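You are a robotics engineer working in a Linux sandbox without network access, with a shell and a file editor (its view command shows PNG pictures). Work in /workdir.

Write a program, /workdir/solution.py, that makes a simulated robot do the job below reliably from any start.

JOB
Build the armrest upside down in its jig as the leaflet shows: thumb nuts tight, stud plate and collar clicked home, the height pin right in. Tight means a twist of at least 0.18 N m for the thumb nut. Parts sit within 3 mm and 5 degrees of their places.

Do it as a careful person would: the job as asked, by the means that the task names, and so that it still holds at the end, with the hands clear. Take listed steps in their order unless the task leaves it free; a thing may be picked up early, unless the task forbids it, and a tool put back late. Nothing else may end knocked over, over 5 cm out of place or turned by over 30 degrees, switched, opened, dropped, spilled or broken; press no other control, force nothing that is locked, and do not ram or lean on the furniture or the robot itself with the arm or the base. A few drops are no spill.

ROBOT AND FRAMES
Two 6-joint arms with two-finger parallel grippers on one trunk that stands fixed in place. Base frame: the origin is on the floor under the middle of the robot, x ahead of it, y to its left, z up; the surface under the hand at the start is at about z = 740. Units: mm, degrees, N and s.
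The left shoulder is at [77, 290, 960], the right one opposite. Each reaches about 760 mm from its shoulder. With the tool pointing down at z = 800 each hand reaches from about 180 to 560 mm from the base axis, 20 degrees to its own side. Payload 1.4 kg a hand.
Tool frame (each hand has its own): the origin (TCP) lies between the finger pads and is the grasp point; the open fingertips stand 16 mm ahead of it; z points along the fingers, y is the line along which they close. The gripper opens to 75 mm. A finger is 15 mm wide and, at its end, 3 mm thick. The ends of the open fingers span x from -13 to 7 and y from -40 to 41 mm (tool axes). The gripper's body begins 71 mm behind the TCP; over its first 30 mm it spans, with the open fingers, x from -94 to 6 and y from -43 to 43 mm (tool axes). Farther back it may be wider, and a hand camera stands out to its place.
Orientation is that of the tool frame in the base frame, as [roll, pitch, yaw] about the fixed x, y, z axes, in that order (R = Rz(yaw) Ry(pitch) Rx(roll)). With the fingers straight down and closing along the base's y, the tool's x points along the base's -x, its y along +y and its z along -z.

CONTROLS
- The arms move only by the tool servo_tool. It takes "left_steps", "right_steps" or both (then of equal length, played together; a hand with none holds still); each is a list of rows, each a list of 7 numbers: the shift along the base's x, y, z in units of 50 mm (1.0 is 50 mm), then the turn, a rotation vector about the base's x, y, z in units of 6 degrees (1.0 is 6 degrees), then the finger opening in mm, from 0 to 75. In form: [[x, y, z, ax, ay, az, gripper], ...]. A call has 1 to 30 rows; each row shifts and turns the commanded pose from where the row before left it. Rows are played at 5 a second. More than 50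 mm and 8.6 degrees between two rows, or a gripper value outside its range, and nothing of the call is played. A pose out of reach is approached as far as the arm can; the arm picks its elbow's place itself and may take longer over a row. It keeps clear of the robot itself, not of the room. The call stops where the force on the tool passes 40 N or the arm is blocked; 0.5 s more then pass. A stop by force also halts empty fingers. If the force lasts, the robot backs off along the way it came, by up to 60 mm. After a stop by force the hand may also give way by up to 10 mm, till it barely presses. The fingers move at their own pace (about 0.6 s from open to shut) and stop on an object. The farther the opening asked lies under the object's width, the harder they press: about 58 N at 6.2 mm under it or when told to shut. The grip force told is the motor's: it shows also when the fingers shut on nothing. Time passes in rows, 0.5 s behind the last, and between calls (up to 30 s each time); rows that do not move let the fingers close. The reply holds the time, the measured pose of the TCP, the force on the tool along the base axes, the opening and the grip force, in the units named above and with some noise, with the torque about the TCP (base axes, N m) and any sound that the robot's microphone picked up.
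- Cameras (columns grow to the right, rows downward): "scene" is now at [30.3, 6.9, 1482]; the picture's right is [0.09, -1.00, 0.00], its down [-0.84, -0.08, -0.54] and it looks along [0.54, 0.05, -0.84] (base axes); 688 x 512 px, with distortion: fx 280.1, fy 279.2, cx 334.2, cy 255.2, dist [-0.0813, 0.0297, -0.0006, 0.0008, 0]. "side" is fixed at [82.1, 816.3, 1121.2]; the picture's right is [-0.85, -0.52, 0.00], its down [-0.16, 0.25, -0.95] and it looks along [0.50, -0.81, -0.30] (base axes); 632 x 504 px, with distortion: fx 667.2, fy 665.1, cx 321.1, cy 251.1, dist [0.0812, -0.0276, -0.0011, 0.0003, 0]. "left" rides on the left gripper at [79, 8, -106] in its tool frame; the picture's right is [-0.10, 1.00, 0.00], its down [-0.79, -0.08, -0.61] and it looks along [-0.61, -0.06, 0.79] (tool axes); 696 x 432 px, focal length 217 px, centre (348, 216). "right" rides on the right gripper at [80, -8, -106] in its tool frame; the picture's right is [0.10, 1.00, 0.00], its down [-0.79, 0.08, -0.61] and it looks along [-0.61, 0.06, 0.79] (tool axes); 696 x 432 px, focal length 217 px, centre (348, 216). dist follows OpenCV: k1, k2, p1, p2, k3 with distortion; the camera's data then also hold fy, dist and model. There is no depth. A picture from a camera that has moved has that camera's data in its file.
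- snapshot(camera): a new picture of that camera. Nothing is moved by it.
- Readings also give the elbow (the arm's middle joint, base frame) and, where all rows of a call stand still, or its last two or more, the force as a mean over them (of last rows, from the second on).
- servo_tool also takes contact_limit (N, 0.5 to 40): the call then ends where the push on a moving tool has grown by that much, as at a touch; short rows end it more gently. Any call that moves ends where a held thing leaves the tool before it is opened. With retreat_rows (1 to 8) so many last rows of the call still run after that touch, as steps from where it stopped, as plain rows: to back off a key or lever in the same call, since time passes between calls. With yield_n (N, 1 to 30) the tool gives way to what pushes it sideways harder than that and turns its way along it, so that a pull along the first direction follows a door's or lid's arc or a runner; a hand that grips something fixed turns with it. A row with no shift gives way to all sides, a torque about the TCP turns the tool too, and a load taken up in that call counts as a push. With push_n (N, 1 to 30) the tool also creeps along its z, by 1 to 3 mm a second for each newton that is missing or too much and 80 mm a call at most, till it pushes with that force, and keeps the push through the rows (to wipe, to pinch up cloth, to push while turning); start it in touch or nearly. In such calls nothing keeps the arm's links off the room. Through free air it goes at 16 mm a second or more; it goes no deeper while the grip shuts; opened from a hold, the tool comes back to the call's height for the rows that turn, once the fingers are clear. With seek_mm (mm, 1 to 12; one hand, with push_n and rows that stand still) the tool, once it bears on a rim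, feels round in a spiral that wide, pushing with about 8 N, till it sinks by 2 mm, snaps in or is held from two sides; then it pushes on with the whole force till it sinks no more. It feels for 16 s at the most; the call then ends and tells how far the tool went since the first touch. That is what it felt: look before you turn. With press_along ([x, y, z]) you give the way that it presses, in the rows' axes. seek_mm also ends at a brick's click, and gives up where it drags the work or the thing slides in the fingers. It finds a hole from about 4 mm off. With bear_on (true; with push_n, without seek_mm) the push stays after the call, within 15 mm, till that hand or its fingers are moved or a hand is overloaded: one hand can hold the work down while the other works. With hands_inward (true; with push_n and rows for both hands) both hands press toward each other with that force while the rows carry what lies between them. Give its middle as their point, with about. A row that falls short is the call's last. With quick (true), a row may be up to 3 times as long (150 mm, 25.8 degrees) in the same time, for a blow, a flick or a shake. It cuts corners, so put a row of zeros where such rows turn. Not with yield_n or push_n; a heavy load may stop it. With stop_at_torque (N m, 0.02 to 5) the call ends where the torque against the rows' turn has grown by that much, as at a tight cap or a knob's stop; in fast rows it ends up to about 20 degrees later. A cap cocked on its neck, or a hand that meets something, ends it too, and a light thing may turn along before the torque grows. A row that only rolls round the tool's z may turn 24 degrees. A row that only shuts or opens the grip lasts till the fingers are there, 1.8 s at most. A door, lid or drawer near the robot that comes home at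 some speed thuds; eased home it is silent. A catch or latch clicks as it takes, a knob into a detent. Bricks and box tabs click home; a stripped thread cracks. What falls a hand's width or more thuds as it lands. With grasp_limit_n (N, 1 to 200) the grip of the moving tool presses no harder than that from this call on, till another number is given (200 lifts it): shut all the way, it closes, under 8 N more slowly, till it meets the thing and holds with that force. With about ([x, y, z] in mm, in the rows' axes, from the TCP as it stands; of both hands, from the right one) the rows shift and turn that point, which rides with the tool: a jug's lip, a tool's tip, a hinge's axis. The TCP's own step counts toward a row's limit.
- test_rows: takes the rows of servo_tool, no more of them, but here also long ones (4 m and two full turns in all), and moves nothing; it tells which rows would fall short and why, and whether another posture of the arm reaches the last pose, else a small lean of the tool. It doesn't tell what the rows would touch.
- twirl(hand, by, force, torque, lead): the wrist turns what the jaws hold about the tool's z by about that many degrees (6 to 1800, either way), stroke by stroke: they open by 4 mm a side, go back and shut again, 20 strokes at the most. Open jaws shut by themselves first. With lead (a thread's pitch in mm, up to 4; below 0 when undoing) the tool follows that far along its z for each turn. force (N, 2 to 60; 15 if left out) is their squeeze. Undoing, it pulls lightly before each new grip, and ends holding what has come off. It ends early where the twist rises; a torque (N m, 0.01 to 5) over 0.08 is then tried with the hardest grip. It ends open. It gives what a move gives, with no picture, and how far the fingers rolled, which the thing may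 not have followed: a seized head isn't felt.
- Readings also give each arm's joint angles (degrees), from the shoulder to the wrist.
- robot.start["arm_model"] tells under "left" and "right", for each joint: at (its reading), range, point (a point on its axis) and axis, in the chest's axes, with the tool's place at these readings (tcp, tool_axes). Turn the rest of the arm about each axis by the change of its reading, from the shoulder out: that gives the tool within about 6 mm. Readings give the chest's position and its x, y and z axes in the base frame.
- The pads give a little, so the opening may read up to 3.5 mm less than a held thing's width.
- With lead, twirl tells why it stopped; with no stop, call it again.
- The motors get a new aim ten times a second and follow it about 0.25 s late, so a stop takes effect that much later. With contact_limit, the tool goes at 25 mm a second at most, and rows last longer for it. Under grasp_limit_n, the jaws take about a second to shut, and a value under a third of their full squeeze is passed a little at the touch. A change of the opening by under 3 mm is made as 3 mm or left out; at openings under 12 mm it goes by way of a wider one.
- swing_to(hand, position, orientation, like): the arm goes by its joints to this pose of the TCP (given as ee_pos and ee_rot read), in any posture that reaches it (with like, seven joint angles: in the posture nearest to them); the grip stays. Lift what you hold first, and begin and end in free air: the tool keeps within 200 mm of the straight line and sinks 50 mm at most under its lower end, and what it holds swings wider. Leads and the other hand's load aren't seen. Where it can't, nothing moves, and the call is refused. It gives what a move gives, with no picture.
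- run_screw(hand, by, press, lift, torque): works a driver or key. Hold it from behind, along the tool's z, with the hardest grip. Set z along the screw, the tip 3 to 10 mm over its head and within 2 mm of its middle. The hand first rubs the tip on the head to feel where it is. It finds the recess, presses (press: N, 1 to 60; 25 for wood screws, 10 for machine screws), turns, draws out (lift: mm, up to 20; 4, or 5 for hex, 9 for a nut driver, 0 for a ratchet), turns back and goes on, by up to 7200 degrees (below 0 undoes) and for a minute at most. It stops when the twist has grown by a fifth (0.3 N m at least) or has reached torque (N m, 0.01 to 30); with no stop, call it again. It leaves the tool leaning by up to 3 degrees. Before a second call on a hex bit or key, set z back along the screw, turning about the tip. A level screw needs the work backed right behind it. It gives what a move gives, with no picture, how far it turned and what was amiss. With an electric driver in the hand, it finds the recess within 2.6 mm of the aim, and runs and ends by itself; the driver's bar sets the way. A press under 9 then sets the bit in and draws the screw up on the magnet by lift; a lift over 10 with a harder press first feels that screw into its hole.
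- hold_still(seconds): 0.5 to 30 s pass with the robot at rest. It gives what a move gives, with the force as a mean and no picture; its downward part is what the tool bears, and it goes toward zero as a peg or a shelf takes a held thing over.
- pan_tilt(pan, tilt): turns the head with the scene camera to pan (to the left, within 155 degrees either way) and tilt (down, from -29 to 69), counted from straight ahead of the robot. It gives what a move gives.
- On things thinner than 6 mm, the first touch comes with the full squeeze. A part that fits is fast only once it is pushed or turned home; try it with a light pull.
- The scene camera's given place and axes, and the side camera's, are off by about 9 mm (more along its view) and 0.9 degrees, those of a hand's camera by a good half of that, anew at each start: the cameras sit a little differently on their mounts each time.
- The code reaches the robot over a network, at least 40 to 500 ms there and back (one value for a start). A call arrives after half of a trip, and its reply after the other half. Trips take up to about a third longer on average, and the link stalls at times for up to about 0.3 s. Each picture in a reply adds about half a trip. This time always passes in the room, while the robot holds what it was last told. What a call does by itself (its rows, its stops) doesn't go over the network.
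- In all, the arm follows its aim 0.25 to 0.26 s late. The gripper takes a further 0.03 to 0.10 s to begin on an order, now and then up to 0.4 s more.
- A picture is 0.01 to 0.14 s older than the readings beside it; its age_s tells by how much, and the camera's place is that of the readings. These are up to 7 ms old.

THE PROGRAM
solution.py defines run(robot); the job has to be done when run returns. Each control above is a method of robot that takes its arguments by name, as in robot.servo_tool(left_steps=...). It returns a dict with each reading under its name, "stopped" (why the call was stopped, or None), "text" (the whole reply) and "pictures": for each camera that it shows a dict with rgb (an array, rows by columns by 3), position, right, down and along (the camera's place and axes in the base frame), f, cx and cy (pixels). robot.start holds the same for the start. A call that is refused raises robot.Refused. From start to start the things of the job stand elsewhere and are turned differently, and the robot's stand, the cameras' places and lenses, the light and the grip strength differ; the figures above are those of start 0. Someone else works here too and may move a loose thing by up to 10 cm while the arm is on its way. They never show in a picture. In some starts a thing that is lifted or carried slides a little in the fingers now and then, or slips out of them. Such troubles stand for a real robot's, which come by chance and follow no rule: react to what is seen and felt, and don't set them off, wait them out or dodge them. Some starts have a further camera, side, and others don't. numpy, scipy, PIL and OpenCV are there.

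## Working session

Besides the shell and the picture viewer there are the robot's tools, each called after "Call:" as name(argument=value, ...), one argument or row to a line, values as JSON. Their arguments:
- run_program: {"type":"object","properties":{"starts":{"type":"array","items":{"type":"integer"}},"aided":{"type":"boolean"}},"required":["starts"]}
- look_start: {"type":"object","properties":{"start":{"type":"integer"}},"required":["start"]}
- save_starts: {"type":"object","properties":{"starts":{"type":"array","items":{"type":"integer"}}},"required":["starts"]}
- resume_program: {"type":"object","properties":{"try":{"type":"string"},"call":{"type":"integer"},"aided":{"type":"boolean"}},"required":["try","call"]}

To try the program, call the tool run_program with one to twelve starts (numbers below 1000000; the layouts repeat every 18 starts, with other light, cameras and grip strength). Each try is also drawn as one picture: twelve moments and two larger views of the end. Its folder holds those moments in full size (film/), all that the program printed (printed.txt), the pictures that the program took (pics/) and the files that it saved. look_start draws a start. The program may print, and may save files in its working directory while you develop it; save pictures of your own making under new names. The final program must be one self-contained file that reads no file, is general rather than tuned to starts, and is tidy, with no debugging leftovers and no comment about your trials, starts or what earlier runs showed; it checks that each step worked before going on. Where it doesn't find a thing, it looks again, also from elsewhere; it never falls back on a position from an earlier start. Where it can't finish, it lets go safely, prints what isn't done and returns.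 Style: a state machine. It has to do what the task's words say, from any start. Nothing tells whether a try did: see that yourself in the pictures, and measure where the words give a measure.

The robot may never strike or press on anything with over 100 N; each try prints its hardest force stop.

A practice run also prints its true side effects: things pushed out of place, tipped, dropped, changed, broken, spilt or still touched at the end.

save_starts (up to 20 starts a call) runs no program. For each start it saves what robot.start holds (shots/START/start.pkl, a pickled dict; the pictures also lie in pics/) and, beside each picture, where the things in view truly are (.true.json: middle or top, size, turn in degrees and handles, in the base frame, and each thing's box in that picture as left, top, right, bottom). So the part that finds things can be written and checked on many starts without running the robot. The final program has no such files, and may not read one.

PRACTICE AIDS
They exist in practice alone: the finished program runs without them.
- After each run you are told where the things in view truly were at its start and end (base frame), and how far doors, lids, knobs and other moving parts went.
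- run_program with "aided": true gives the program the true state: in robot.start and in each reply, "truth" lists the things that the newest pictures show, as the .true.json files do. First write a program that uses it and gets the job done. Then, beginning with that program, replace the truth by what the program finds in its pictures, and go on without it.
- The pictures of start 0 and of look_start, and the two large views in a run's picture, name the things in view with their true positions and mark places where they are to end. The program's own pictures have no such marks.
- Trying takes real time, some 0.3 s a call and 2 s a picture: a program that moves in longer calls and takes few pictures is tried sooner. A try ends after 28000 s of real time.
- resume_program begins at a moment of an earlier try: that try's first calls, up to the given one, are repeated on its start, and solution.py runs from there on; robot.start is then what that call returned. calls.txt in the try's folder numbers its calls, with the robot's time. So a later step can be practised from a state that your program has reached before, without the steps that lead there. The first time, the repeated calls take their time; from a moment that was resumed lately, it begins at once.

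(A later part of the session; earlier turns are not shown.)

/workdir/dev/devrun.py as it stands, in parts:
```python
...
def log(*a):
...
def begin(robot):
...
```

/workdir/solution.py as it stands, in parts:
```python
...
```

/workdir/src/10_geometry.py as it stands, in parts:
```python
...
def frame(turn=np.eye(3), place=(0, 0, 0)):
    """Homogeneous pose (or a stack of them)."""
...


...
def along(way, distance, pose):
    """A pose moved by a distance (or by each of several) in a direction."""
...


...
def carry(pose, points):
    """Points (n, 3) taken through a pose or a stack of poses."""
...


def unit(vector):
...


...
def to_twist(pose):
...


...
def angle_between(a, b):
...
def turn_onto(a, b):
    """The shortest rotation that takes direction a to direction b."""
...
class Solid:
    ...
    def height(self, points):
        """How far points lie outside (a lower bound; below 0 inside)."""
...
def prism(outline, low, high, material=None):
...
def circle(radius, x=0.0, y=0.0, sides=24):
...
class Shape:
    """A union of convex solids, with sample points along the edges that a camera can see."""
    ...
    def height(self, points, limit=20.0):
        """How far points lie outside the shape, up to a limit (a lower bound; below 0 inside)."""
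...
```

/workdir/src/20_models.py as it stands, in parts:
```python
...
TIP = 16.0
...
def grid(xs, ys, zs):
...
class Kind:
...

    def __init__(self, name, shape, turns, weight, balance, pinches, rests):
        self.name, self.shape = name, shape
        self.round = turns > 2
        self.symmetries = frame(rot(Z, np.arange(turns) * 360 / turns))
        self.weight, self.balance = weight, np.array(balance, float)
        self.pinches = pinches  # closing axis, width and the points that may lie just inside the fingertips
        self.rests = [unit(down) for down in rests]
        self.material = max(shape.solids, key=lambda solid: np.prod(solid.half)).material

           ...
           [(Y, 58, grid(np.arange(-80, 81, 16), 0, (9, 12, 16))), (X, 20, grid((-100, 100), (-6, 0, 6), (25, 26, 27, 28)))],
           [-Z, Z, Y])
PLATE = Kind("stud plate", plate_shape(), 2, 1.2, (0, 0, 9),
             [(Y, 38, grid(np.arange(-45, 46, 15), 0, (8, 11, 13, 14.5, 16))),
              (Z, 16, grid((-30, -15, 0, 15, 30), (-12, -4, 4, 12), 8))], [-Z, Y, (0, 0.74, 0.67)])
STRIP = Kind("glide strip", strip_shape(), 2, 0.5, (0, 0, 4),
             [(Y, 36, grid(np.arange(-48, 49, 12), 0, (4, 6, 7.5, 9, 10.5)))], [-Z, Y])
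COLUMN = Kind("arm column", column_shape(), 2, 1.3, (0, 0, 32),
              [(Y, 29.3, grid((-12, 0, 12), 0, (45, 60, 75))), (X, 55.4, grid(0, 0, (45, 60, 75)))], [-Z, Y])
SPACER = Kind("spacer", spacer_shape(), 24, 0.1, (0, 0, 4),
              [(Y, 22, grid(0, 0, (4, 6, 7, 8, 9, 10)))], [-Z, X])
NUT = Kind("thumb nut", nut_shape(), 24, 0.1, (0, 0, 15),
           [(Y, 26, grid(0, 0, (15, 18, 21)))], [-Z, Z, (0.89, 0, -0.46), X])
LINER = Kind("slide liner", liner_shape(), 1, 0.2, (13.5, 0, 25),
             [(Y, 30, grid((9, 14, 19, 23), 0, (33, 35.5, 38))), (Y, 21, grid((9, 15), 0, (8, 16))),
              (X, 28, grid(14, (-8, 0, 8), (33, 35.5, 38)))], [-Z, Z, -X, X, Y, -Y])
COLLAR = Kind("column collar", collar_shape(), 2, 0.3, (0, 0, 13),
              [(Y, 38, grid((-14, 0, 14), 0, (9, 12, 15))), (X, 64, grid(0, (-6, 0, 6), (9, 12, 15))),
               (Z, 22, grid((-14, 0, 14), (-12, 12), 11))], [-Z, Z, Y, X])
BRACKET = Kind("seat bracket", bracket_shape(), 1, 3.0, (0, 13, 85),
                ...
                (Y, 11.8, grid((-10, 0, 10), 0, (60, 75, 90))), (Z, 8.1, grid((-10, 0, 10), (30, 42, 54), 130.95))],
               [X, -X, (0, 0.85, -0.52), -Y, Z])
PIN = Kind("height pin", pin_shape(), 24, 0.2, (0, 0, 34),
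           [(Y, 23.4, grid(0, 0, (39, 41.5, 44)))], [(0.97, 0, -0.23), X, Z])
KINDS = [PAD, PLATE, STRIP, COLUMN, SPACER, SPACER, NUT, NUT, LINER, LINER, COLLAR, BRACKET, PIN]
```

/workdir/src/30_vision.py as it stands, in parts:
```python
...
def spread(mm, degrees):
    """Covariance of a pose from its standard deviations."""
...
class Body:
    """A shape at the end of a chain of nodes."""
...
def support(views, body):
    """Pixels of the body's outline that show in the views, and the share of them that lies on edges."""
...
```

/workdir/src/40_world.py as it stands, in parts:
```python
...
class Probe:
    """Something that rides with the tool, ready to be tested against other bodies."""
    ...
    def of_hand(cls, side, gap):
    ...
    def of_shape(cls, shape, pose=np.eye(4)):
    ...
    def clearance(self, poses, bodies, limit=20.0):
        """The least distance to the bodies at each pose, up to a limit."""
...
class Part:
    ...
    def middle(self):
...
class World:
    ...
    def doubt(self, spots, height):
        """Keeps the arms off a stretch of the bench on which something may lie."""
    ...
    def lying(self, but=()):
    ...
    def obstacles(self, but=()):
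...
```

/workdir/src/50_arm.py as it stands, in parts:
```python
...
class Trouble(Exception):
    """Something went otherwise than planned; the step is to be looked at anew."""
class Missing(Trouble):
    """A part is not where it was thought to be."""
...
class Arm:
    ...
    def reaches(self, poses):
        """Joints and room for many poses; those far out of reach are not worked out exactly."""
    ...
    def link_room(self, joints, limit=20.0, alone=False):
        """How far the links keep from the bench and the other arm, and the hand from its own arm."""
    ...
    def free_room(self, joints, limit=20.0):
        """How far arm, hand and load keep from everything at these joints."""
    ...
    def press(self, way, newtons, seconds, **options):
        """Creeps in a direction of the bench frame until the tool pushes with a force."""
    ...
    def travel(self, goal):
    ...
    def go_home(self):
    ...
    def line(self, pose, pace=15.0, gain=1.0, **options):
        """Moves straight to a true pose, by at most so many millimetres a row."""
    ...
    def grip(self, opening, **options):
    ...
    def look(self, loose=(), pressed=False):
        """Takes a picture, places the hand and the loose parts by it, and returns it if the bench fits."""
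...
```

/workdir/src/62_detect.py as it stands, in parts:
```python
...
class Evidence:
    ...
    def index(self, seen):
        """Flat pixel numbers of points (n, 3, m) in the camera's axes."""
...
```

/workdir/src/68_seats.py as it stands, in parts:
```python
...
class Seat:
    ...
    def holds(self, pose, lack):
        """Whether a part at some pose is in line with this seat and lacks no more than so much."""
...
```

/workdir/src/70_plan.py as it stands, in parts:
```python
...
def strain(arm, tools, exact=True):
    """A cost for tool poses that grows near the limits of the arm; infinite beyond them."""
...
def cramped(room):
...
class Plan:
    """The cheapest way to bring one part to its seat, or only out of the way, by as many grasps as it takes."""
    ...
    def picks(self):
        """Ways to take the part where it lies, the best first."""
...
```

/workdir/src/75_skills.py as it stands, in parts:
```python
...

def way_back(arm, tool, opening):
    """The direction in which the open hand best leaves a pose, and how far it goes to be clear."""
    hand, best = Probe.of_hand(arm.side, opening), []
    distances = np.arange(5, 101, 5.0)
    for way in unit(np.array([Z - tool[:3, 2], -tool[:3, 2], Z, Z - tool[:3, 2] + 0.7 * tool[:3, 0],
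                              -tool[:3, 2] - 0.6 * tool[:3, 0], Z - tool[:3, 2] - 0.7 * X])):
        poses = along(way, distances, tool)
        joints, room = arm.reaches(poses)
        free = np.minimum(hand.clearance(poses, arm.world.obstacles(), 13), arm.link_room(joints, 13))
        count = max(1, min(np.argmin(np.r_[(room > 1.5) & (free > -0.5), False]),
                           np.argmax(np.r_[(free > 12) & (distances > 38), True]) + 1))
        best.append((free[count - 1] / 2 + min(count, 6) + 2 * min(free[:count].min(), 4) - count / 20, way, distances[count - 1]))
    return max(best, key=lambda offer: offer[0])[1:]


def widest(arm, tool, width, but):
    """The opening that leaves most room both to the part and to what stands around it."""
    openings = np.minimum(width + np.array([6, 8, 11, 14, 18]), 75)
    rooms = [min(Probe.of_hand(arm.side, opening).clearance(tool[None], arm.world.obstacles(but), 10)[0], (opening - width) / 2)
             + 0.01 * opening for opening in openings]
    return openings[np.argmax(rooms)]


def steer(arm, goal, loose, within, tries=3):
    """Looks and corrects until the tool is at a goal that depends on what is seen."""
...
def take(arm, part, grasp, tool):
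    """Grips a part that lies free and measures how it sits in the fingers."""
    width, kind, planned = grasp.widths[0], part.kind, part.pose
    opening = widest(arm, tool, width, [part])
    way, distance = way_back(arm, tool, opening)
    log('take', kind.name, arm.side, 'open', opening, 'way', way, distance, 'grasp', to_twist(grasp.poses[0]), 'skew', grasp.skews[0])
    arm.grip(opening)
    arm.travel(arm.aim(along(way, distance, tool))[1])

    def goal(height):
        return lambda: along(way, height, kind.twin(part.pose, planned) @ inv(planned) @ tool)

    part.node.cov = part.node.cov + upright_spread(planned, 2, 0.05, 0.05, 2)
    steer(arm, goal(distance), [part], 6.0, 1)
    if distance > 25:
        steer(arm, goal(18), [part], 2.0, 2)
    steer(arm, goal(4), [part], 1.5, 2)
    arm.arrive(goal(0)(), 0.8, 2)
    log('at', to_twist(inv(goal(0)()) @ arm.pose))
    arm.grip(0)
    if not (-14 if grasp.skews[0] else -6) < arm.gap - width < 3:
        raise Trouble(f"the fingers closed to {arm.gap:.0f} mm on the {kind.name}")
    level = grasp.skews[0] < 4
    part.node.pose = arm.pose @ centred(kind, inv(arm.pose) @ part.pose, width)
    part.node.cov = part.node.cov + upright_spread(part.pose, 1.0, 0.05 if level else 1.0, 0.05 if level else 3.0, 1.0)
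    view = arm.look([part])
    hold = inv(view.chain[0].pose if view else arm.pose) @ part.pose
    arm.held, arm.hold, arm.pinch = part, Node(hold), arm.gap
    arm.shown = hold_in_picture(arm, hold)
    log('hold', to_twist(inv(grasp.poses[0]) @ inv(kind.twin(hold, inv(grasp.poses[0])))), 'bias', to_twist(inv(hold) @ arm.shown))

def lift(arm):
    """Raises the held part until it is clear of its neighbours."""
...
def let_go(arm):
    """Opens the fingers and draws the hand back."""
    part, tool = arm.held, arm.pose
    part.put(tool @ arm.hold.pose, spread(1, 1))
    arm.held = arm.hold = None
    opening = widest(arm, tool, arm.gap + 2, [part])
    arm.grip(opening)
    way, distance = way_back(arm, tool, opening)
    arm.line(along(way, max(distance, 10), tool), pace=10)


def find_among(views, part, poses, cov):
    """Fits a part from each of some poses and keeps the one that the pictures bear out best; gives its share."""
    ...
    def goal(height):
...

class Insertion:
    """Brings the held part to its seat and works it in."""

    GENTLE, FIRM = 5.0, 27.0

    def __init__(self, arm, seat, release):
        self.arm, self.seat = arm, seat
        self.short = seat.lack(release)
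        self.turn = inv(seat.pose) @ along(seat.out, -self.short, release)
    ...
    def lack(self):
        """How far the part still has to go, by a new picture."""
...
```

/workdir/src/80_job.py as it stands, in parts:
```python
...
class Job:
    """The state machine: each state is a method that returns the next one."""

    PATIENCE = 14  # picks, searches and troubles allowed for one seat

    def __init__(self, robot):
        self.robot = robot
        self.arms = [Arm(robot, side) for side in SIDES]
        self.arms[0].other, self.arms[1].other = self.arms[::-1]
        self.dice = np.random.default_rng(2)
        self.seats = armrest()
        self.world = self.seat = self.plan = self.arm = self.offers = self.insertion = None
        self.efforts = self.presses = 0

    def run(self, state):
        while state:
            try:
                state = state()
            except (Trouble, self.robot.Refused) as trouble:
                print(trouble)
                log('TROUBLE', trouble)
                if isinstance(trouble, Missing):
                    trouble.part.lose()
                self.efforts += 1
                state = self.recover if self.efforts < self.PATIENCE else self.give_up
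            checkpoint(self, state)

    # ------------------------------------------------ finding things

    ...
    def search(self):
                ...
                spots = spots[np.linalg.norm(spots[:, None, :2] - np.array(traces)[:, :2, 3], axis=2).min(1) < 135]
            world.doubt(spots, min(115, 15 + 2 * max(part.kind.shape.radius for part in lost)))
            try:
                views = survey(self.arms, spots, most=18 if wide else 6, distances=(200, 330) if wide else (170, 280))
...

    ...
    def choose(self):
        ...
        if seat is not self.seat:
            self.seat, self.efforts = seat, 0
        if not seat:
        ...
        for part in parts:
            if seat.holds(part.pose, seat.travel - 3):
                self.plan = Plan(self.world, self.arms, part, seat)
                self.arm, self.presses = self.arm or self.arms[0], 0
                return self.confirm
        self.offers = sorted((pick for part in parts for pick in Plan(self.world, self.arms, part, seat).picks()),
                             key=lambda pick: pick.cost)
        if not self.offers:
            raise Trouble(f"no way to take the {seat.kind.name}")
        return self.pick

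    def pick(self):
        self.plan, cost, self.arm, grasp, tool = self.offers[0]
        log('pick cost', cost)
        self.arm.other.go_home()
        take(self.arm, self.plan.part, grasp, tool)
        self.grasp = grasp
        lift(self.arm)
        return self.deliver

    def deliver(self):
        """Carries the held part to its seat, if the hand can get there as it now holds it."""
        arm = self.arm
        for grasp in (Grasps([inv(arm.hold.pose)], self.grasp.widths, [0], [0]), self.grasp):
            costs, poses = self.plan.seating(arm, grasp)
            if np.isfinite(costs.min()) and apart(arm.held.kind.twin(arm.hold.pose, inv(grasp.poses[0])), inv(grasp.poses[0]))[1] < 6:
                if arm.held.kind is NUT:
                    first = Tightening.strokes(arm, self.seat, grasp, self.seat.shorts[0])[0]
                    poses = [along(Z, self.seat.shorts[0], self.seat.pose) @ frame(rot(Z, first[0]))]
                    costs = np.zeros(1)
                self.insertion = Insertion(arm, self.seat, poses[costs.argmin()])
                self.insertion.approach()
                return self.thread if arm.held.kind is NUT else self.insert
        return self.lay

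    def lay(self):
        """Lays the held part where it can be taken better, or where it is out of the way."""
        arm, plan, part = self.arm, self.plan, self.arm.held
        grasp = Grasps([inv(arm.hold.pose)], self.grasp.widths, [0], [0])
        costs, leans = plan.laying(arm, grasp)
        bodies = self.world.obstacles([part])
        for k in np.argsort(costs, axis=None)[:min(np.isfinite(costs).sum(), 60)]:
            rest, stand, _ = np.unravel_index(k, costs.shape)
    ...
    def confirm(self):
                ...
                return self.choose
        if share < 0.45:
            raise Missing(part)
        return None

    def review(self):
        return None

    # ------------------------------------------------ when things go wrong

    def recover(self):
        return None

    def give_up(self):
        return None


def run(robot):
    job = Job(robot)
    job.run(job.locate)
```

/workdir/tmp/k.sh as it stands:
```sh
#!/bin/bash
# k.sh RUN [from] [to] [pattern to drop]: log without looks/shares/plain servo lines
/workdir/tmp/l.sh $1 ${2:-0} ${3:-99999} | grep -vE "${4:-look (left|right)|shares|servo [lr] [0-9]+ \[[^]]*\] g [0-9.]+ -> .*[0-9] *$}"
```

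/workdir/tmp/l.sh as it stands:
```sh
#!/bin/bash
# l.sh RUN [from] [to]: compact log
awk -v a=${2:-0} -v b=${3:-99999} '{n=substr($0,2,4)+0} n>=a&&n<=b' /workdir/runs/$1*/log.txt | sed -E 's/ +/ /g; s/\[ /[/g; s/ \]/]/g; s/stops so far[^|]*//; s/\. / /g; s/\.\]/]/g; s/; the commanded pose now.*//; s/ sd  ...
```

```bash
cd /workdir && tmp/k.sh 020 | grep -E "confirm|TROUBLE|heard|SLIP|take|hold|lack" | cut -c1-190; tmp/l.sh 020 196 215 | cut -c1-200 | tail -14
```

```text
[56 134 2] take arm pad right open 75.0 way [0.01 -0.17 0.98] 40.0 grasp [-3.76 0 26.34 0 160 0] skew 0
[68 149 2] hold [-0.01 -1.05 0.57 -0.05 -0.12 0.03] bias [0.42 -0.86 -4.03 -0.17 0.88 -0.01]
[79 162 3] lack [0.52 2.02 6.24 0.34 0.05 0.34] [([507.0, -1.0, 772.0], -90.0, 1)]
[81 165 4] lack [0.49 2.22 -0.06 0.3 -0.28 0.3] [([507.0, -1.0, 765.0], -90.0, 1)]
[84 171 4] == STATE confirm arm pad
[85 171 4] confirm arm pad 0.69 [0.36 0.67 -0.11 -0.35 0.01 -0.06] [([507.0, -1.0, 765.0], -90.0, 0)]
[86 178 6] take stud plate left open 56.0 way [-0 0.17 0.98] 40.0 grasp [-3.76 0 26.34 0 160 0] skew 0
[98 192 7] hold [-0.1 0.21 0.01 0.05 0.32 -0.16] bias [0.03 -0.01 -0.05 -0.04 -0.05 -0]
[110 208 8] lack [-0.66 0.04 3.81 0.4 -0.16 0.18] [([508.0, 0.0, 800.0], -90.0, 1)]
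[112 212 8] lack [-1.43 -0.45 1.05 0.07 0.02 0.14] [([508.0, -1.0, 797.0], -90.0, 0)]
[113 216 8] servo l 12 [0 0 0 0 0 0] g 0.0 {'push_n': 27.0} -> [503.5 -2.4 796] F [-4.2 3.5 24.9] T [0.1 -0.06 -0.21] gap 37.0 58.3 heard: snap
[114 216 8] lack [0.3 -0.05 -0.28 -0.2 0.32 0.12] [([508.0, -1.0, 796.0], -90.0, 0)]
[117 222 8] == STATE confirm stud plate
[118 222 9] confirm stud plate 0.92 [-0.27 -0.09 0.49 -0.03 -0.14 0.21] [([508.0, -1.0, 796.0], -90.0, 0)]
[118 222 11] take glide strip left open 46.0 way [-0.06 0.14 0.99] 40.0 grasp [7.75 1.51 16.12 171.59 3.39 -25.14] skew 6.920544119237732
[132 239 12] hold [1.06 0.32 2.62 0.76 0.03 1.55] bias [0.1 0.02 0.23 0.04 -0.06 0.04]
[136 246 12] SLIP 3.704511343074613
[146 255 13] lack [0.45 1.16 22.16 -0.09 0.12 -0.2] [([507.0, 0.0, 814.0], -90.0, 1)]
[148 260 13] lack [0.51 1.17 5.75 -0.26 0.2 -0.22] [([507.0, 0.0, 798.0], -90.0, 1)]
[150 264 13] lack [0.51 1.05 5.58 -0.38 0.27 -0.13] [([507.0, 0.0, 798.0], -90.0, 1)]
[153 270 13] == STATE confirm glide strip
[154 270 14] confirm glide strip 0.95 [0.47 0.68 1.09 -0.35 -0.42 -0.01] [([507.0, 0.0, 792.0], -90.0, 0)]
[154 270 14] take arm column left open 73.4 way [-0.49 -0.07 0.87] 65.0 grasp [-0 5.5 54.53 110.4 110.4 -29.58] skew 0.0
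[168 287 15] hold [0.11 -0.11 -0.03 0.21 -0.15 0.18] bias [0.04 -0.13 -0.06 -0.21 -0.03 0.02]
[184 306 17] lack [-0.49 0.68 17.39 -0.32 -0.26 -0.14] [([507.0, -2.0, 862.0], 90.0, 0)]
[186 310 17] lack [-0.71 -0.07 -0.17 -0.6 -0.15 -0.03] [([507.0, -2.0, 844.0], 90.0, 1)]
[189 317 17] == STATE confirm arm column
[190 317 17] confirm arm column 0.75 [-0.94 0.27 -0.17 0.22 -0.01 0.15] [([508.0, -2.0, 844.0], 90.0, 0)]
[191 331 26] take spacer right open 40.0 way [-0.34 -0.04 0.94] 40.0 grasp [-7.07 0 18.43 0 140 0] skew 0
[207 347 27] hold [0.17 -0.13 0.07 -0.05 -0.09 0.04] bias [0 0 0 0 0 0]
[210 355 29] servo r 30 [52.28 212.41 143 9.04 3.78 -15.72] g 0.0 -> [516.1 -104.9 924.7] F [0.9 1.4 0] T [0.01 -0.01 0.02] gap 0.0 45.7 heard: thud | stopped in row 16 (right hand): the hel
[210 355 29] TROUBLE the spacer has slipped out of the fingers
[205 346 27] servo r 1 [0.38 -1.29 -0.95 0.13 -0.15 -0.14] g 40.0 -> [465.3 -225.4 779.5] F [-0.6 -0.3 0.9] T [-0.01 0.05 -0.02] gap 39.8 0.0 
[205 346 27] at [-0.13 0.6 -0.7 0.01 0.31 -0.16]
[206 347 27] servo r 1 [0 0 0 0 0 0] g 0.0 -> [465.9 -224.9 779.9] F [-0.2 0 0] T [-0.02 -0.01 0.02] gap 19.1 58.4 
[207 347 27] look right q0.59 miss [0.97 -0.13 0.43 -0.06 0.1 0.05]
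[207 347 27] shares 0.0 0.0 [0 0 0 0 0 0] [0 0 0 0 0 0]
[207 347 27] hold [0.17 -0.13 0.07 -0.05 -0.09 0.04] bias [0 0 0 0 0 0]
[208 349 27] servo r 4 [0.29 -0.04 20.99 0.02 -0.13 0.01] g 0.0 -> [466.5 -225.1 799.2] F [-0.2 0.2 -1.3] T [0.01 -0.02 0.02] gap 19.1 59.3 
[209 349 27] look right q0.56 miss [0.76 0.02 0.49 -0.08 -0.04 0.03]
[209 349 27] shares 0.62 0.56 [0.02 0.03 0.26 -0.3 0.31 0] [-0.37 -0.27 -0.53 -4.29 4.19 0.05]
[209 349 27] == STATE deliver spacer
[210 355 29] servo r 30 [52.28 212.41 143 9.04 3.78 -15.72] g 0.0 -> [516.1 -104.9 924.7] F [0.9 1.4 0] T [0.01 -0.01 0.02] gap 0.0 45.7 heard: thud | stopped in row 16 (right hand): the held thing le
[210 355 29] TROUBLE the spacer has slipped out of the fingers
[210 355 29] == STATE recover spacer
[210 355 29] == STATE end spacer
```

```bash
cd /workdir && python3 - <<'EOF'
p='src/75_skills.py'; s=open(p).read()
s=s.replace('''    steer(arm, goal(distance), [part], 6.0, 1)
''','''    steer(arm, goal(distance), [part], 6.0, 1)
    check_around(arm)
''')
s=s.replace('''        raise Trouble(f"the fingers closed to {arm.gap:.0f} mm on the {kind.name}")
''','''        arm.grip(opening)
        raise Missing(part)
''')
s=s.replace('''def way_back(''','''def check_around(arm):
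    """Makes sure that the last picture shows the loose parts near the hand where they are thought to be."""
    for part in arm.world.lying([arm.held]) if arm.view.quality else ():
        if not part.seated and np.linalg.norm(part.middle - arm.pose[:3, 3]) < 200:
            shown, share = support([arm.view], part.body)
            if shown > 70 and share < 0.3 and find_among([arm.view], part, [part.pose], lambda pose: spread(1, 1)) < 0.4:
                raise Missing(part)


def way_back(''')
s=s.replace('''def widest(''','''def withdraw(arm):
    """Takes the empty hand away from what it is near."""
    if arm.free_room(arm.joints[None])[0] < arm.MARGIN:
        way, distance = way_back(arm, arm.pose, arm.gap)
        arm.line(along(way, distance, arm.pose), pace=10)


def rise(arm, height):
    """Raises the hand towards a height, as far as it freely goes."""
    distances = np.arange(10, height - arm.pose[2, 3] + 10, 10)
    offers = [(0, None)]
    for way in (Z, Z - 0.5 * X, Z - X) if len(distances) else ():
        poses = along(way, distances, arm.pose)
        joints, room = arm.reaches(poses)
        count = np.argmin(np.r_[(room > 2) & (arm.free_room(joints) > 5), False])
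        offers.append((count, poses[count - 1]))
    count, pose = max(offers, key=lambda offer: offer[0])
    if count:
        arm.line(pose, pace=20)


def widest(''')
s=s.replace('''    opening = widest(arm, tool, arm.gap + 2, [part])
    arm.grip(opening)
    way, distance = way_back(arm, tool, opening)
    arm.line(along(way, max(distance, 10), tool), pace=10)
''','''    arm.grip(widest(arm, tool, arm.gap + 2, [part]))
    withdraw(arm)
''')
s=s.replace('''class Insertion:''','''def fingertip_poses(arm, points, way, lean, count=4000):
    """Random poses of the shut hand, leaning from a direction, whose foremost corner is at one of some points."""
    uniform = arm.dice.uniform
    turns = (turn_onto(Z, way) @ rot(Z, uniform(0, 360, count)) @ rot(X, lean * uniform(0, 1, count) ** 0.7)
             @ rot(Z, uniform(0, 360, count)))
    tips = carry(frame(turns), grid((-6, 7), (-3, 3), TIP))
    ahead = tips @ way
    weights = unit(np.exp(ahead - ahead.max(1, keepdims=True))) ** 2
    corner = np.sum(weights[..., None] * tips, 1)
    corner += np.outer(ahead.max(1) - corner @ way, way)
    return frame(turns, points[arm.dice.integers(len(points), size=count)] - corner)


def poke(arms, part, points, way, newtons, travel):
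    """Pushes a part along a direction with shut fingertips; returns the arm that did it."""
    offers = []
    for arm in arms:
        tools = fingertip_poses(arm, points, way, 60 if abs(way[2]) > 0.5 else 88)
        costs, joints = strain(arm, tools)
        costs += (angle_between(tools[:, :3, 2], way) / 35) ** 2 + strain(arm, along(way, -25, tools))[0] / 2
        some = np.argsort(costs)[:min(200, np.isfinite(costs).sum())]
        hand, others = Probe.of_hand(arm.side, 0), arm.world.obstacles([part])
        room = np.min([hand.clearance(along(way, travel, tools[some]), others, 8), arm.link_room(joints[some], 8, alone=True),
                       2 * hand.clearance(along(way, -4, tools[some]), [part.body], 4) - 4], 0)
        offers += [(cost, arm, tool) for cost, tool in zip(costs[some] + cramped(room), tools[some]) if np.isfinite(cost)]
    if not offers:
        raise Trouble(f"no way to push the {part.kind.name}")
    _, arm, tool = min(offers, key=lambda offer: offer[0])
    log('poke', arm.side, to_twist(tool))
    if arm.other.order > 0:
        arm.other.go_home()
    withdraw(arm)
    arm.grip(0)
    arm.travel(arm.aim(along(way, -25, tool))[1])
    steer(arm, lambda: along(way, -25, tool), [], 5.0, 1)
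    steer(arm, lambda: along(way, -4, tool), [], 1.5, 2)
    arm.press(way, min(newtons, 6), 1.6 + travel / 12)
    arm.press(way, newtons, 2.6)
    arm.press(way, 1, 1.2)
    arm.line(along(way, -25, arm.pose), pace=8)
    arm.grip(30)
    return arm


class Insertion:''')
open(p,'w').write(s)

p='src/80_job.py'; s=open(p).read()
s=s.replace('''            world.doubt(spots, min(115, 15 + 2 * max(part.kind.shape.radius for part in lost)))
''','''            height = min(115, 15 + 2 * max(part.kind.shape.radius for part in lost))
            for arm in self.arms:
                rise(arm, height + 45)
                if arm.order < 60:
                    arm.grip(75)
            world.doubt(spots, height)
''')
a=s.index('        self.offers = sorted((pick'); b=s.index('    def pick(self)')
s=s[:a]+'''        self.offers = sorted((pick for part in parts for pick in Plan(self.world, self.arms, part, seat).picks()),
                             key=lambda pick: pick.cost)
        hindered = not self.offers or self.offers[0].cost > self.WORTH_CLEARING or self.in_the_way(self.offers[0].plan.part)
        return self.clear if hindered else self.pick

    def in_the_way(self, part):
        """A loose part that lies on this one, or where this one has to go."""
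        load, seat = Probe.of_shape(part.kind.shape), self.seat
        lifted, entering = along(Z, np.arange(4, 41, 4), part.pose), along(seat.out, np.arange(0, seat.travel + 13, 4), seat.pose)
        for other in self.world.lying([part]):
            if not other.seated and (load.clearance(lifted, [other.body]).min() < -1 or load.clearance(entering, [other.body]).min() < 8):
                return other
        return None

    def clear(self):
        """Plans to move away what hinders the next part most."""
        world, seat = self.world, self.seat
        parts = [part for part in world.lying() if part.kind is seat.kind and not part.seated]
        part = self.offers[0].plan.part if self.offers else parts[self.efforts % len(parts)]
        least = self.offers[0].cost - 6 if self.offers else np.inf
        blocker = self.in_the_way(part)
        for other in () if blocker else world.lying([part]):
            if not other.seated and other.kind.shape.height(carry(inv(other.pose), [part.middle, seat.pose[:3, 3]]), 200).min() < 70 + part.kind.shape.radius:
                body, other.body = other.body, None
                cost = min([np.inf] + [pick.cost for pick in Plan(world, self.arms, part, seat).picks()])
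                other.body = body
                if cost < least:
                    least, blocker = cost, other
        if blocker:
            around = Body(Shape([prism(circle(part.kind.shape.radius + 30, *part.middle[:2], 8), 0, 60)], step=100), [])
            self.offers = Plan(world, self.arms, blocker, keep_off=[around]).picks() or self.offers
            log('blocker', blocker.kind.name)
        if not self.offers:
            raise Trouble(f"no way to take the {seat.kind.name}")
        return self.pick

'''+s[b:]
s=s.replace('''for one seat
''','''for one seat
    WORTH_CLEARING = 24
''',1)
s=s.replace('''        self.plan, cost, self.arm, grasp, tool = self.offers[0]
        log('pick cost', cost)
        self.arm.other.go_home()
        take(self.arm, self.plan.part, grasp, tool)
        self.grasp = grasp
''','''        self.plan, cost, self.arm, self.grasp, tool = self.offers[min(self.misses, len(self.offers) - 1)]
        log('pick cost', cost)
        self.arm.other.go_home()
        take(self.arm, self.plan.part, self.grasp, tool)
''')
s=s.replace("self.efforts = self.presses = 0","self.efforts = self.misses = self.presses = 0")
s=s.replace("self.seat, self.efforts = seat, 0","self.seat, self.efforts, self.misses, self.presses = seat, 0, 0, 0")
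s=s.replace("                self.arm, self.presses = self.arm or self.arms[0], 0\n","                self.arm = self.arm or self.arms[0]\n")
s=s.replace("            if seat.holds(part.pose, seat.travel - 3):","            if seat.holds(part.pose, seat.travel - 3) and self.presses < 3:")
s=s.replace('''                self.efforts += 1
                state = self.recover if self.efforts < self.PATIENCE else self.give_up
''','''                self.efforts += 1
                self.misses += state == self.pick and not isinstance(trouble, (Missing, Dropped))
                self.failed = state
                state = self.recover if self.efforts < self.PATIENCE else self.give_up
''')
s=s.replace("self.offers = self.insertion = None","self.offers = self.grasp = self.insertion = self.failed = None")
s=s.replace('''        if share < 0.45:
            raise Missing(part)
        return None
''','''        if share < 0.45:
            raise Missing(part)
        return self.push if seat.holds(part.pose, seat.travel - 3) and self.presses < 3 else self.choose

    def push(self):
        """Presses a part home that stands proud of its seat."""
        seat, part = self.seat, self.plan.part
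        self.presses += 1
        self.arm = poke(self.arms, part, carry(part.pose, part.kind.presses), -seat.out,
                        Insertion.FIRM if seat.snap else 8 * self.presses, seat.lack(part.pose))
        return self.confirm
''')
a=s.index('    def recover(self)'); b=s.index('def run(robot)')
s=s[:a]+'''    def recover(self):
        """Gets the hands clear after a trouble, and looks at what may have caused it."""
        if not self.world:
            return self.locate
        for arm in self.arms:
            if arm.held:
                if self.plan.seat and self.seat.holds(arm.pose @ arm.hold.pose, self.seat.travel + 5):
                    arm.line(along(self.seat.out, self.seat.travel + 12 - self.seat.lack(arm.pose @ arm.hold.pose), arm.pose), pace=6)
                lift(arm)
                return self.deliver if self.failed == self.pick or self.efforts % 2 and self.failed == self.deliver else self.lay
            withdraw(arm)
        if self.arm and self.arm.look():
            check_around(self.arm)
        return self.choose

    def give_up(self):
        """Sets down what is held, takes the hands away and tells what is not done."""
        for arm in self.arms if self.world else ():
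            try:
                if arm.held:
                    arm.press(-Z, 3, 6)
                    let_go(arm)
                withdraw(arm)
                arm.go_home()
            except (Trouble, self.robot.Refused) as trouble:
                print(trouble)
        print("not done:", ", ".join(seat.kind.name for seat in self.seats if not seat.part))


'''+s[b:]
open(p,'w').write(s)

p='src/20_models.py'; s=open(p).read()
s=s.replace("weight, balance, pinches, rests):","weight, balance, pinches, rests, presses):")
s=s.replace("        self.rests = [unit","        self.presses = presses  # points on which a fingertip may push it home\n        self.rests = [unit")
for old,new in [("[-Z, Z, Y])","[-Z, Z, Y], grid((-10, 0, 10), 0, 20))"),
 ("[-Z, Y, (0, 0.74, 0.67)])","[-Z, Y, (0, 0.74, 0.67)],\n             grid((-10, 0, 10), 0, 16))"),
 ("9, 10.5)))], [-Z, Y])","9, 10.5)))], [-Z, Y], grid((-10, 0, 10), 0, 8))"),
 ("(45, 60, 75)))], [-Z, Y])","(45, 60, 75)))], [-Z, Y],\n              grid((-52, 52), (-9, 9), 6))"),
 ("9, 10)))], [-Z, X])","9, 10)))], [-Z, X], grid((-6, 6), (-6, 6), 8))"),
 ("(0.89, 0, -0.46), X])","(0.89, 0, -0.46), X], grid(0, 0, 24))"),
 ("[-Z, Z, -X, X, Y, -Y])","[-Z, Z, -X, X, Y, -Y], grid(22.5, 0, 40))"),
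 ("[-Z, Z, Y, X])","[-Z, Z, Y, X], grid(0, (-12, 12), 22))"),
 ("(0, 0.85, -0.52), -Y, Z])","(0, 0.85, -0.52), -Y, Z], grid(0, 2, 135))"),
 ("(0.97, 0, -0.23), X, Z])","(0.97, 0, -0.23), X, Z], grid(0, 0, 48))")]:
    assert s.count(old)==1,old; s=s.replace(old,new)
open(p,'w').write(s)
EOF
python3 - <<'EOF'
s=open('/workdir/solution.py').read()
s=s[:s.index('def run(robot)')]+'''def run(robot):
    robot=begin(robot)
    job=Job(robot); job.run(job.locate)
'''
open('/workdir/solution.py','w').write(s)
EOF
timeout 60 python3 -c "import solution"
```

```text
(no output)
```

Call:
run_program(
  starts=[12,13],
  aided=true,
)

```text
start 12: the program ran to its end; ended at 1485 s after 731 calls; force stops 1, the hardest at 40 N; side effects: none; picture: runs/021_start12/film.png
truly, at the start (base frame, mm): arm pad middle [287.0, 6.0, 753.0], turned 36.0 degrees; glide strip middle [608.0, 325.0, 760.0], turned -91.0 degrees; arm column middle [524.0, 329.0, 796.0], turned -100.0 degrees; spacer middle [627.0, -181.0, 752.0], turned -68.0 degrees; slide liner middle [551.0, -160.0, 768.0], turned -8.0 degrees; spacer middle [494.0, -162.0, 752.0], turned -26.0 degrees; slide liner middle [430.0, -222.0, 768.0], turned -8.0 degrees; seat bracket middle [639.0, -302.0, 764.0], turned -172.0 degrees; height pin middle [593.0, -225.0, 770.0], turned -90.0 degrees; stud plate middle [447.0, 320.0, 772.0], turned -89.0 degrees; thumb nut middle [494.0, -213.0, 760.0], turned 91.0 degrees; thumb nut middle [413.0, -325.0, 760.0], turned -90.0 degrees; column collar middle [506.0, -313.0, 759.0], turned 95.0 degrees
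truly, at the end (base frame, mm): arm pad middle [509.0, 50.0, 765.0], turned -90.0 degrees; glide strip middle [509.0, 51.0, 792.0], turned 90.0 degrees; arm column middle [509.0, 50.0, 844.0], turned -90.0 degrees; spacer middle [492.0, 105.0, 806.0], turned 4.0 degrees; slide liner middle [551.0, -160.0, 768.0], turned -8.0 degrees; spacer middle [521.0, 101.0, 806.0], turned -39.0 degrees; slide liner middle [430.0, -222.0, 768.0], turned -8.0 degrees; seat bracket middle [639.0, -302.0, 764.0], turned -172.0 degrees; height pin middle [593.0, -225.0, 770.0], turned -90.0 degrees; stud plate middle [509.0, 50.0, 796.0], turned -90.0 degrees; thumb nut middle [494.0, -213.0, 760.0], turned 91.0 degrees; thumb nut middle [413.0, -325.0, 760.0], turned -90.0 degrees; column collar middle [506.0, -313.0, 759.0], turned 95.0 degrees; height lever middle [413.0, 645.0, 771.0], turned 180.0 degrees; spring guide middle [543.0, 550.0, 756.0], turned -90.0 degrees; tilt spring middle [543.0, 630.0, 768.0], turned -90.0 degrees
the arm pad is not where it was
the arm pad has slipped out of the fingers
the arm pad is in its place
the stud plate is in its place
the left hand was stopped: stopped in row 1 (left hand): the force on the tool passed its limit at 40 N (the readings are from after the stop); the commanded pose is now the measured one
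the glide strip is not where it was
the glide strip is in its place
the arm column is in its place
the spacer is not where it was
the spacer does not find its seat
no place to lay the spacer down
no place to lay the spacer down
no place to lay the spacer down
no place to lay the spacer down
the right arm does not reach that far
the right arm does not reach that far
the right arm does not reach that far
the right arm does not reach that far
the right arm does not reach that far
not done: spacer, spacer, thumb nut, thumb nut, slide liner, slide liner, column collar, seat bracket, height pin

start 13: the program ran to its end; ended at 552 s after 393 calls; force stops 0; side effects: ar nut2 is still touched; picture: runs/021_start13/film.png
truly, at the start (base frame, mm): arm pad middle [612.0, -7.0, 753.0], turned -85.0 degrees; glide strip middle [608.0, 275.0, 760.0], turned -91.0 degrees; arm column middle [513.0, 273.0, 796.0], turned 96.0 degrees; spacer middle [535.0, -269.0, 752.0], turned -131.0 degrees; slide liner middle [562.0, -207.0, 768.0], turned 7.0 degrees; spacer middle [487.0, -227.0, 752.0], turned 1.0 degrees; slide liner middle [432.0, -218.0, 768.0], turned 88.0 degrees; seat bracket middle [655.0, -305.0, 767.0], turned -166.0 degrees; height pin middle [593.0, -275.0, 770.0], turned -90.0 degrees; stud plate middle [428.0, 273.0, 772.0], turned -90.0 degrees; thumb nut middle [413.0, -315.0, 760.0], turned -90.0 degrees; thumb nut middle [413.0, -375.0, 760.0], turned -90.0 degrees; column collar middle [494.0, -335.0, 759.0], turned -85.0 degrees; lever paddle middle [473.0, 574.0, 768.0], turned 90.0 degrees; height lever middle [413.0, 595.0, 771.0], turned 180.0 degrees; spring guide middle [543.0, 500.0, 756.0], turned -90.0 degrees
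truly, at the end (base frame, mm): arm pad middle [508.0, -1.0, 765.0], turned -90.0 degrees; glide strip middle [509.0, -2.0, 792.0], turned -90.0 degrees; arm column middle [509.0, -2.0, 844.0], turned 90.0 degrees; spacer middle [508.0, 65.0, 806.0], turned -155.0 degrees; slide liner middle [562.0, -207.0, 768.0], turned 7.0 degrees; spacer middle [508.0, -67.0, 806.0], turned -161.0 degrees; slide liner middle [432.0, -218.0, 768.0], turned 88.0 degrees; seat bracket middle [655.0, -305.0, 767.0], turned -166.0 degrees; height pin middle [593.0, -275.0, 770.0], turned -90.0 degrees; stud plate middle [508.0, -1.0, 796.0], turned -90.0 degrees; thumb nut middle [413.0, -315.0, 760.0], turned -90.0 degrees; thumb nut middle [508.0, 65.0, 828.0], turned 148.0 degrees; column collar middle [494.0, -335.0, 759.0], turned -85.0 degrees; leaflet middle [808.0, -1.0, 873.0], turned -93.0 degrees; height lever middle [413.0, 595.0, 771.0], turned 180.0 degrees; spring guide middle [543.0, 500.0, 756.0], turned -90.0 degrees
the arm pad is in its place
the stud plate is in its place
the glide strip is in its place
the arm column is in its place
the spacer is in its place
the spacer is in its place
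```

```bash
cd /workdir && wc -l src/*.py && cat solution.py && cat tmp/k.sh
```

```text
    12 src/00_head.py
   259 src/10_geometry.py
    85 src/15_kinematics.py
   256 src/20_models.py
   280 src/30_vision.py
   131 src/40_world.py
   435 src/50_arm.py
    56 src/60_survey.py
   259 src/62_detect.py
    88 src/68_seats.py
   268 src/70_plan.py
   316 src/75_skills.py
   265 src/80_job.py
  2710 total
import sys; sys.path.insert(0,'/workdir/dev')
from devrun import *
def thread(job):
    arm,seat,ins=job.arm,job.seat,job.insertion
    steer(arm, ins.goal(seat.travel + 2.5), seat.guides, 0.8, 5)
    arm.press(-Z,4,2); lack=ins.lack()
    part=arm.held; g=inv(arm.hold.pose); T=Tightening(arm,seat)
    a,b=Tightening.strokes(arm,seat,Grasps([g],[26],[0],[0]),8); a,b=a[0],b[0]; log('stroke',a,b)
    for k in range(9):
        r=T.turn(a,b,lack,g,push_n=4,press_along=[0,0,-1],stop_at_torque=.15); log('turned',r); lack=ins.lack()
        if r[0]: break
        arm.press(-Z,1,1)
        arm.held=None; h=arm.hold; arm.grip(38)
        part.put(along(Z,lack,seat.pose),spread(1,1))
        T.turn(b,a,lack,g)
        steer(arm,lambda:T.tool(a,lack,g),seat.guides,1.,2); log('truth',true_of('thumb nut'))
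        arm.grip(0); arm.held=part; arm.hold=h
Job.thread=thread
def run(robot):
    robot=begin(robot)
    job=Job(robot); job.run(job.locate)
#!/bin/bash
# k.sh RUN [from] [to] [pattern to drop]: log without looks/shares/plain servo lines
/workdir/tmp/l.sh $1 ${2:-0} ${3:-99999} | grep -vE "${4:-look (left|right)|shares|servo [lr] [0-9]+ \[[^]]*\] g [0-9.]+ -> .*[0-9] *$}"
```

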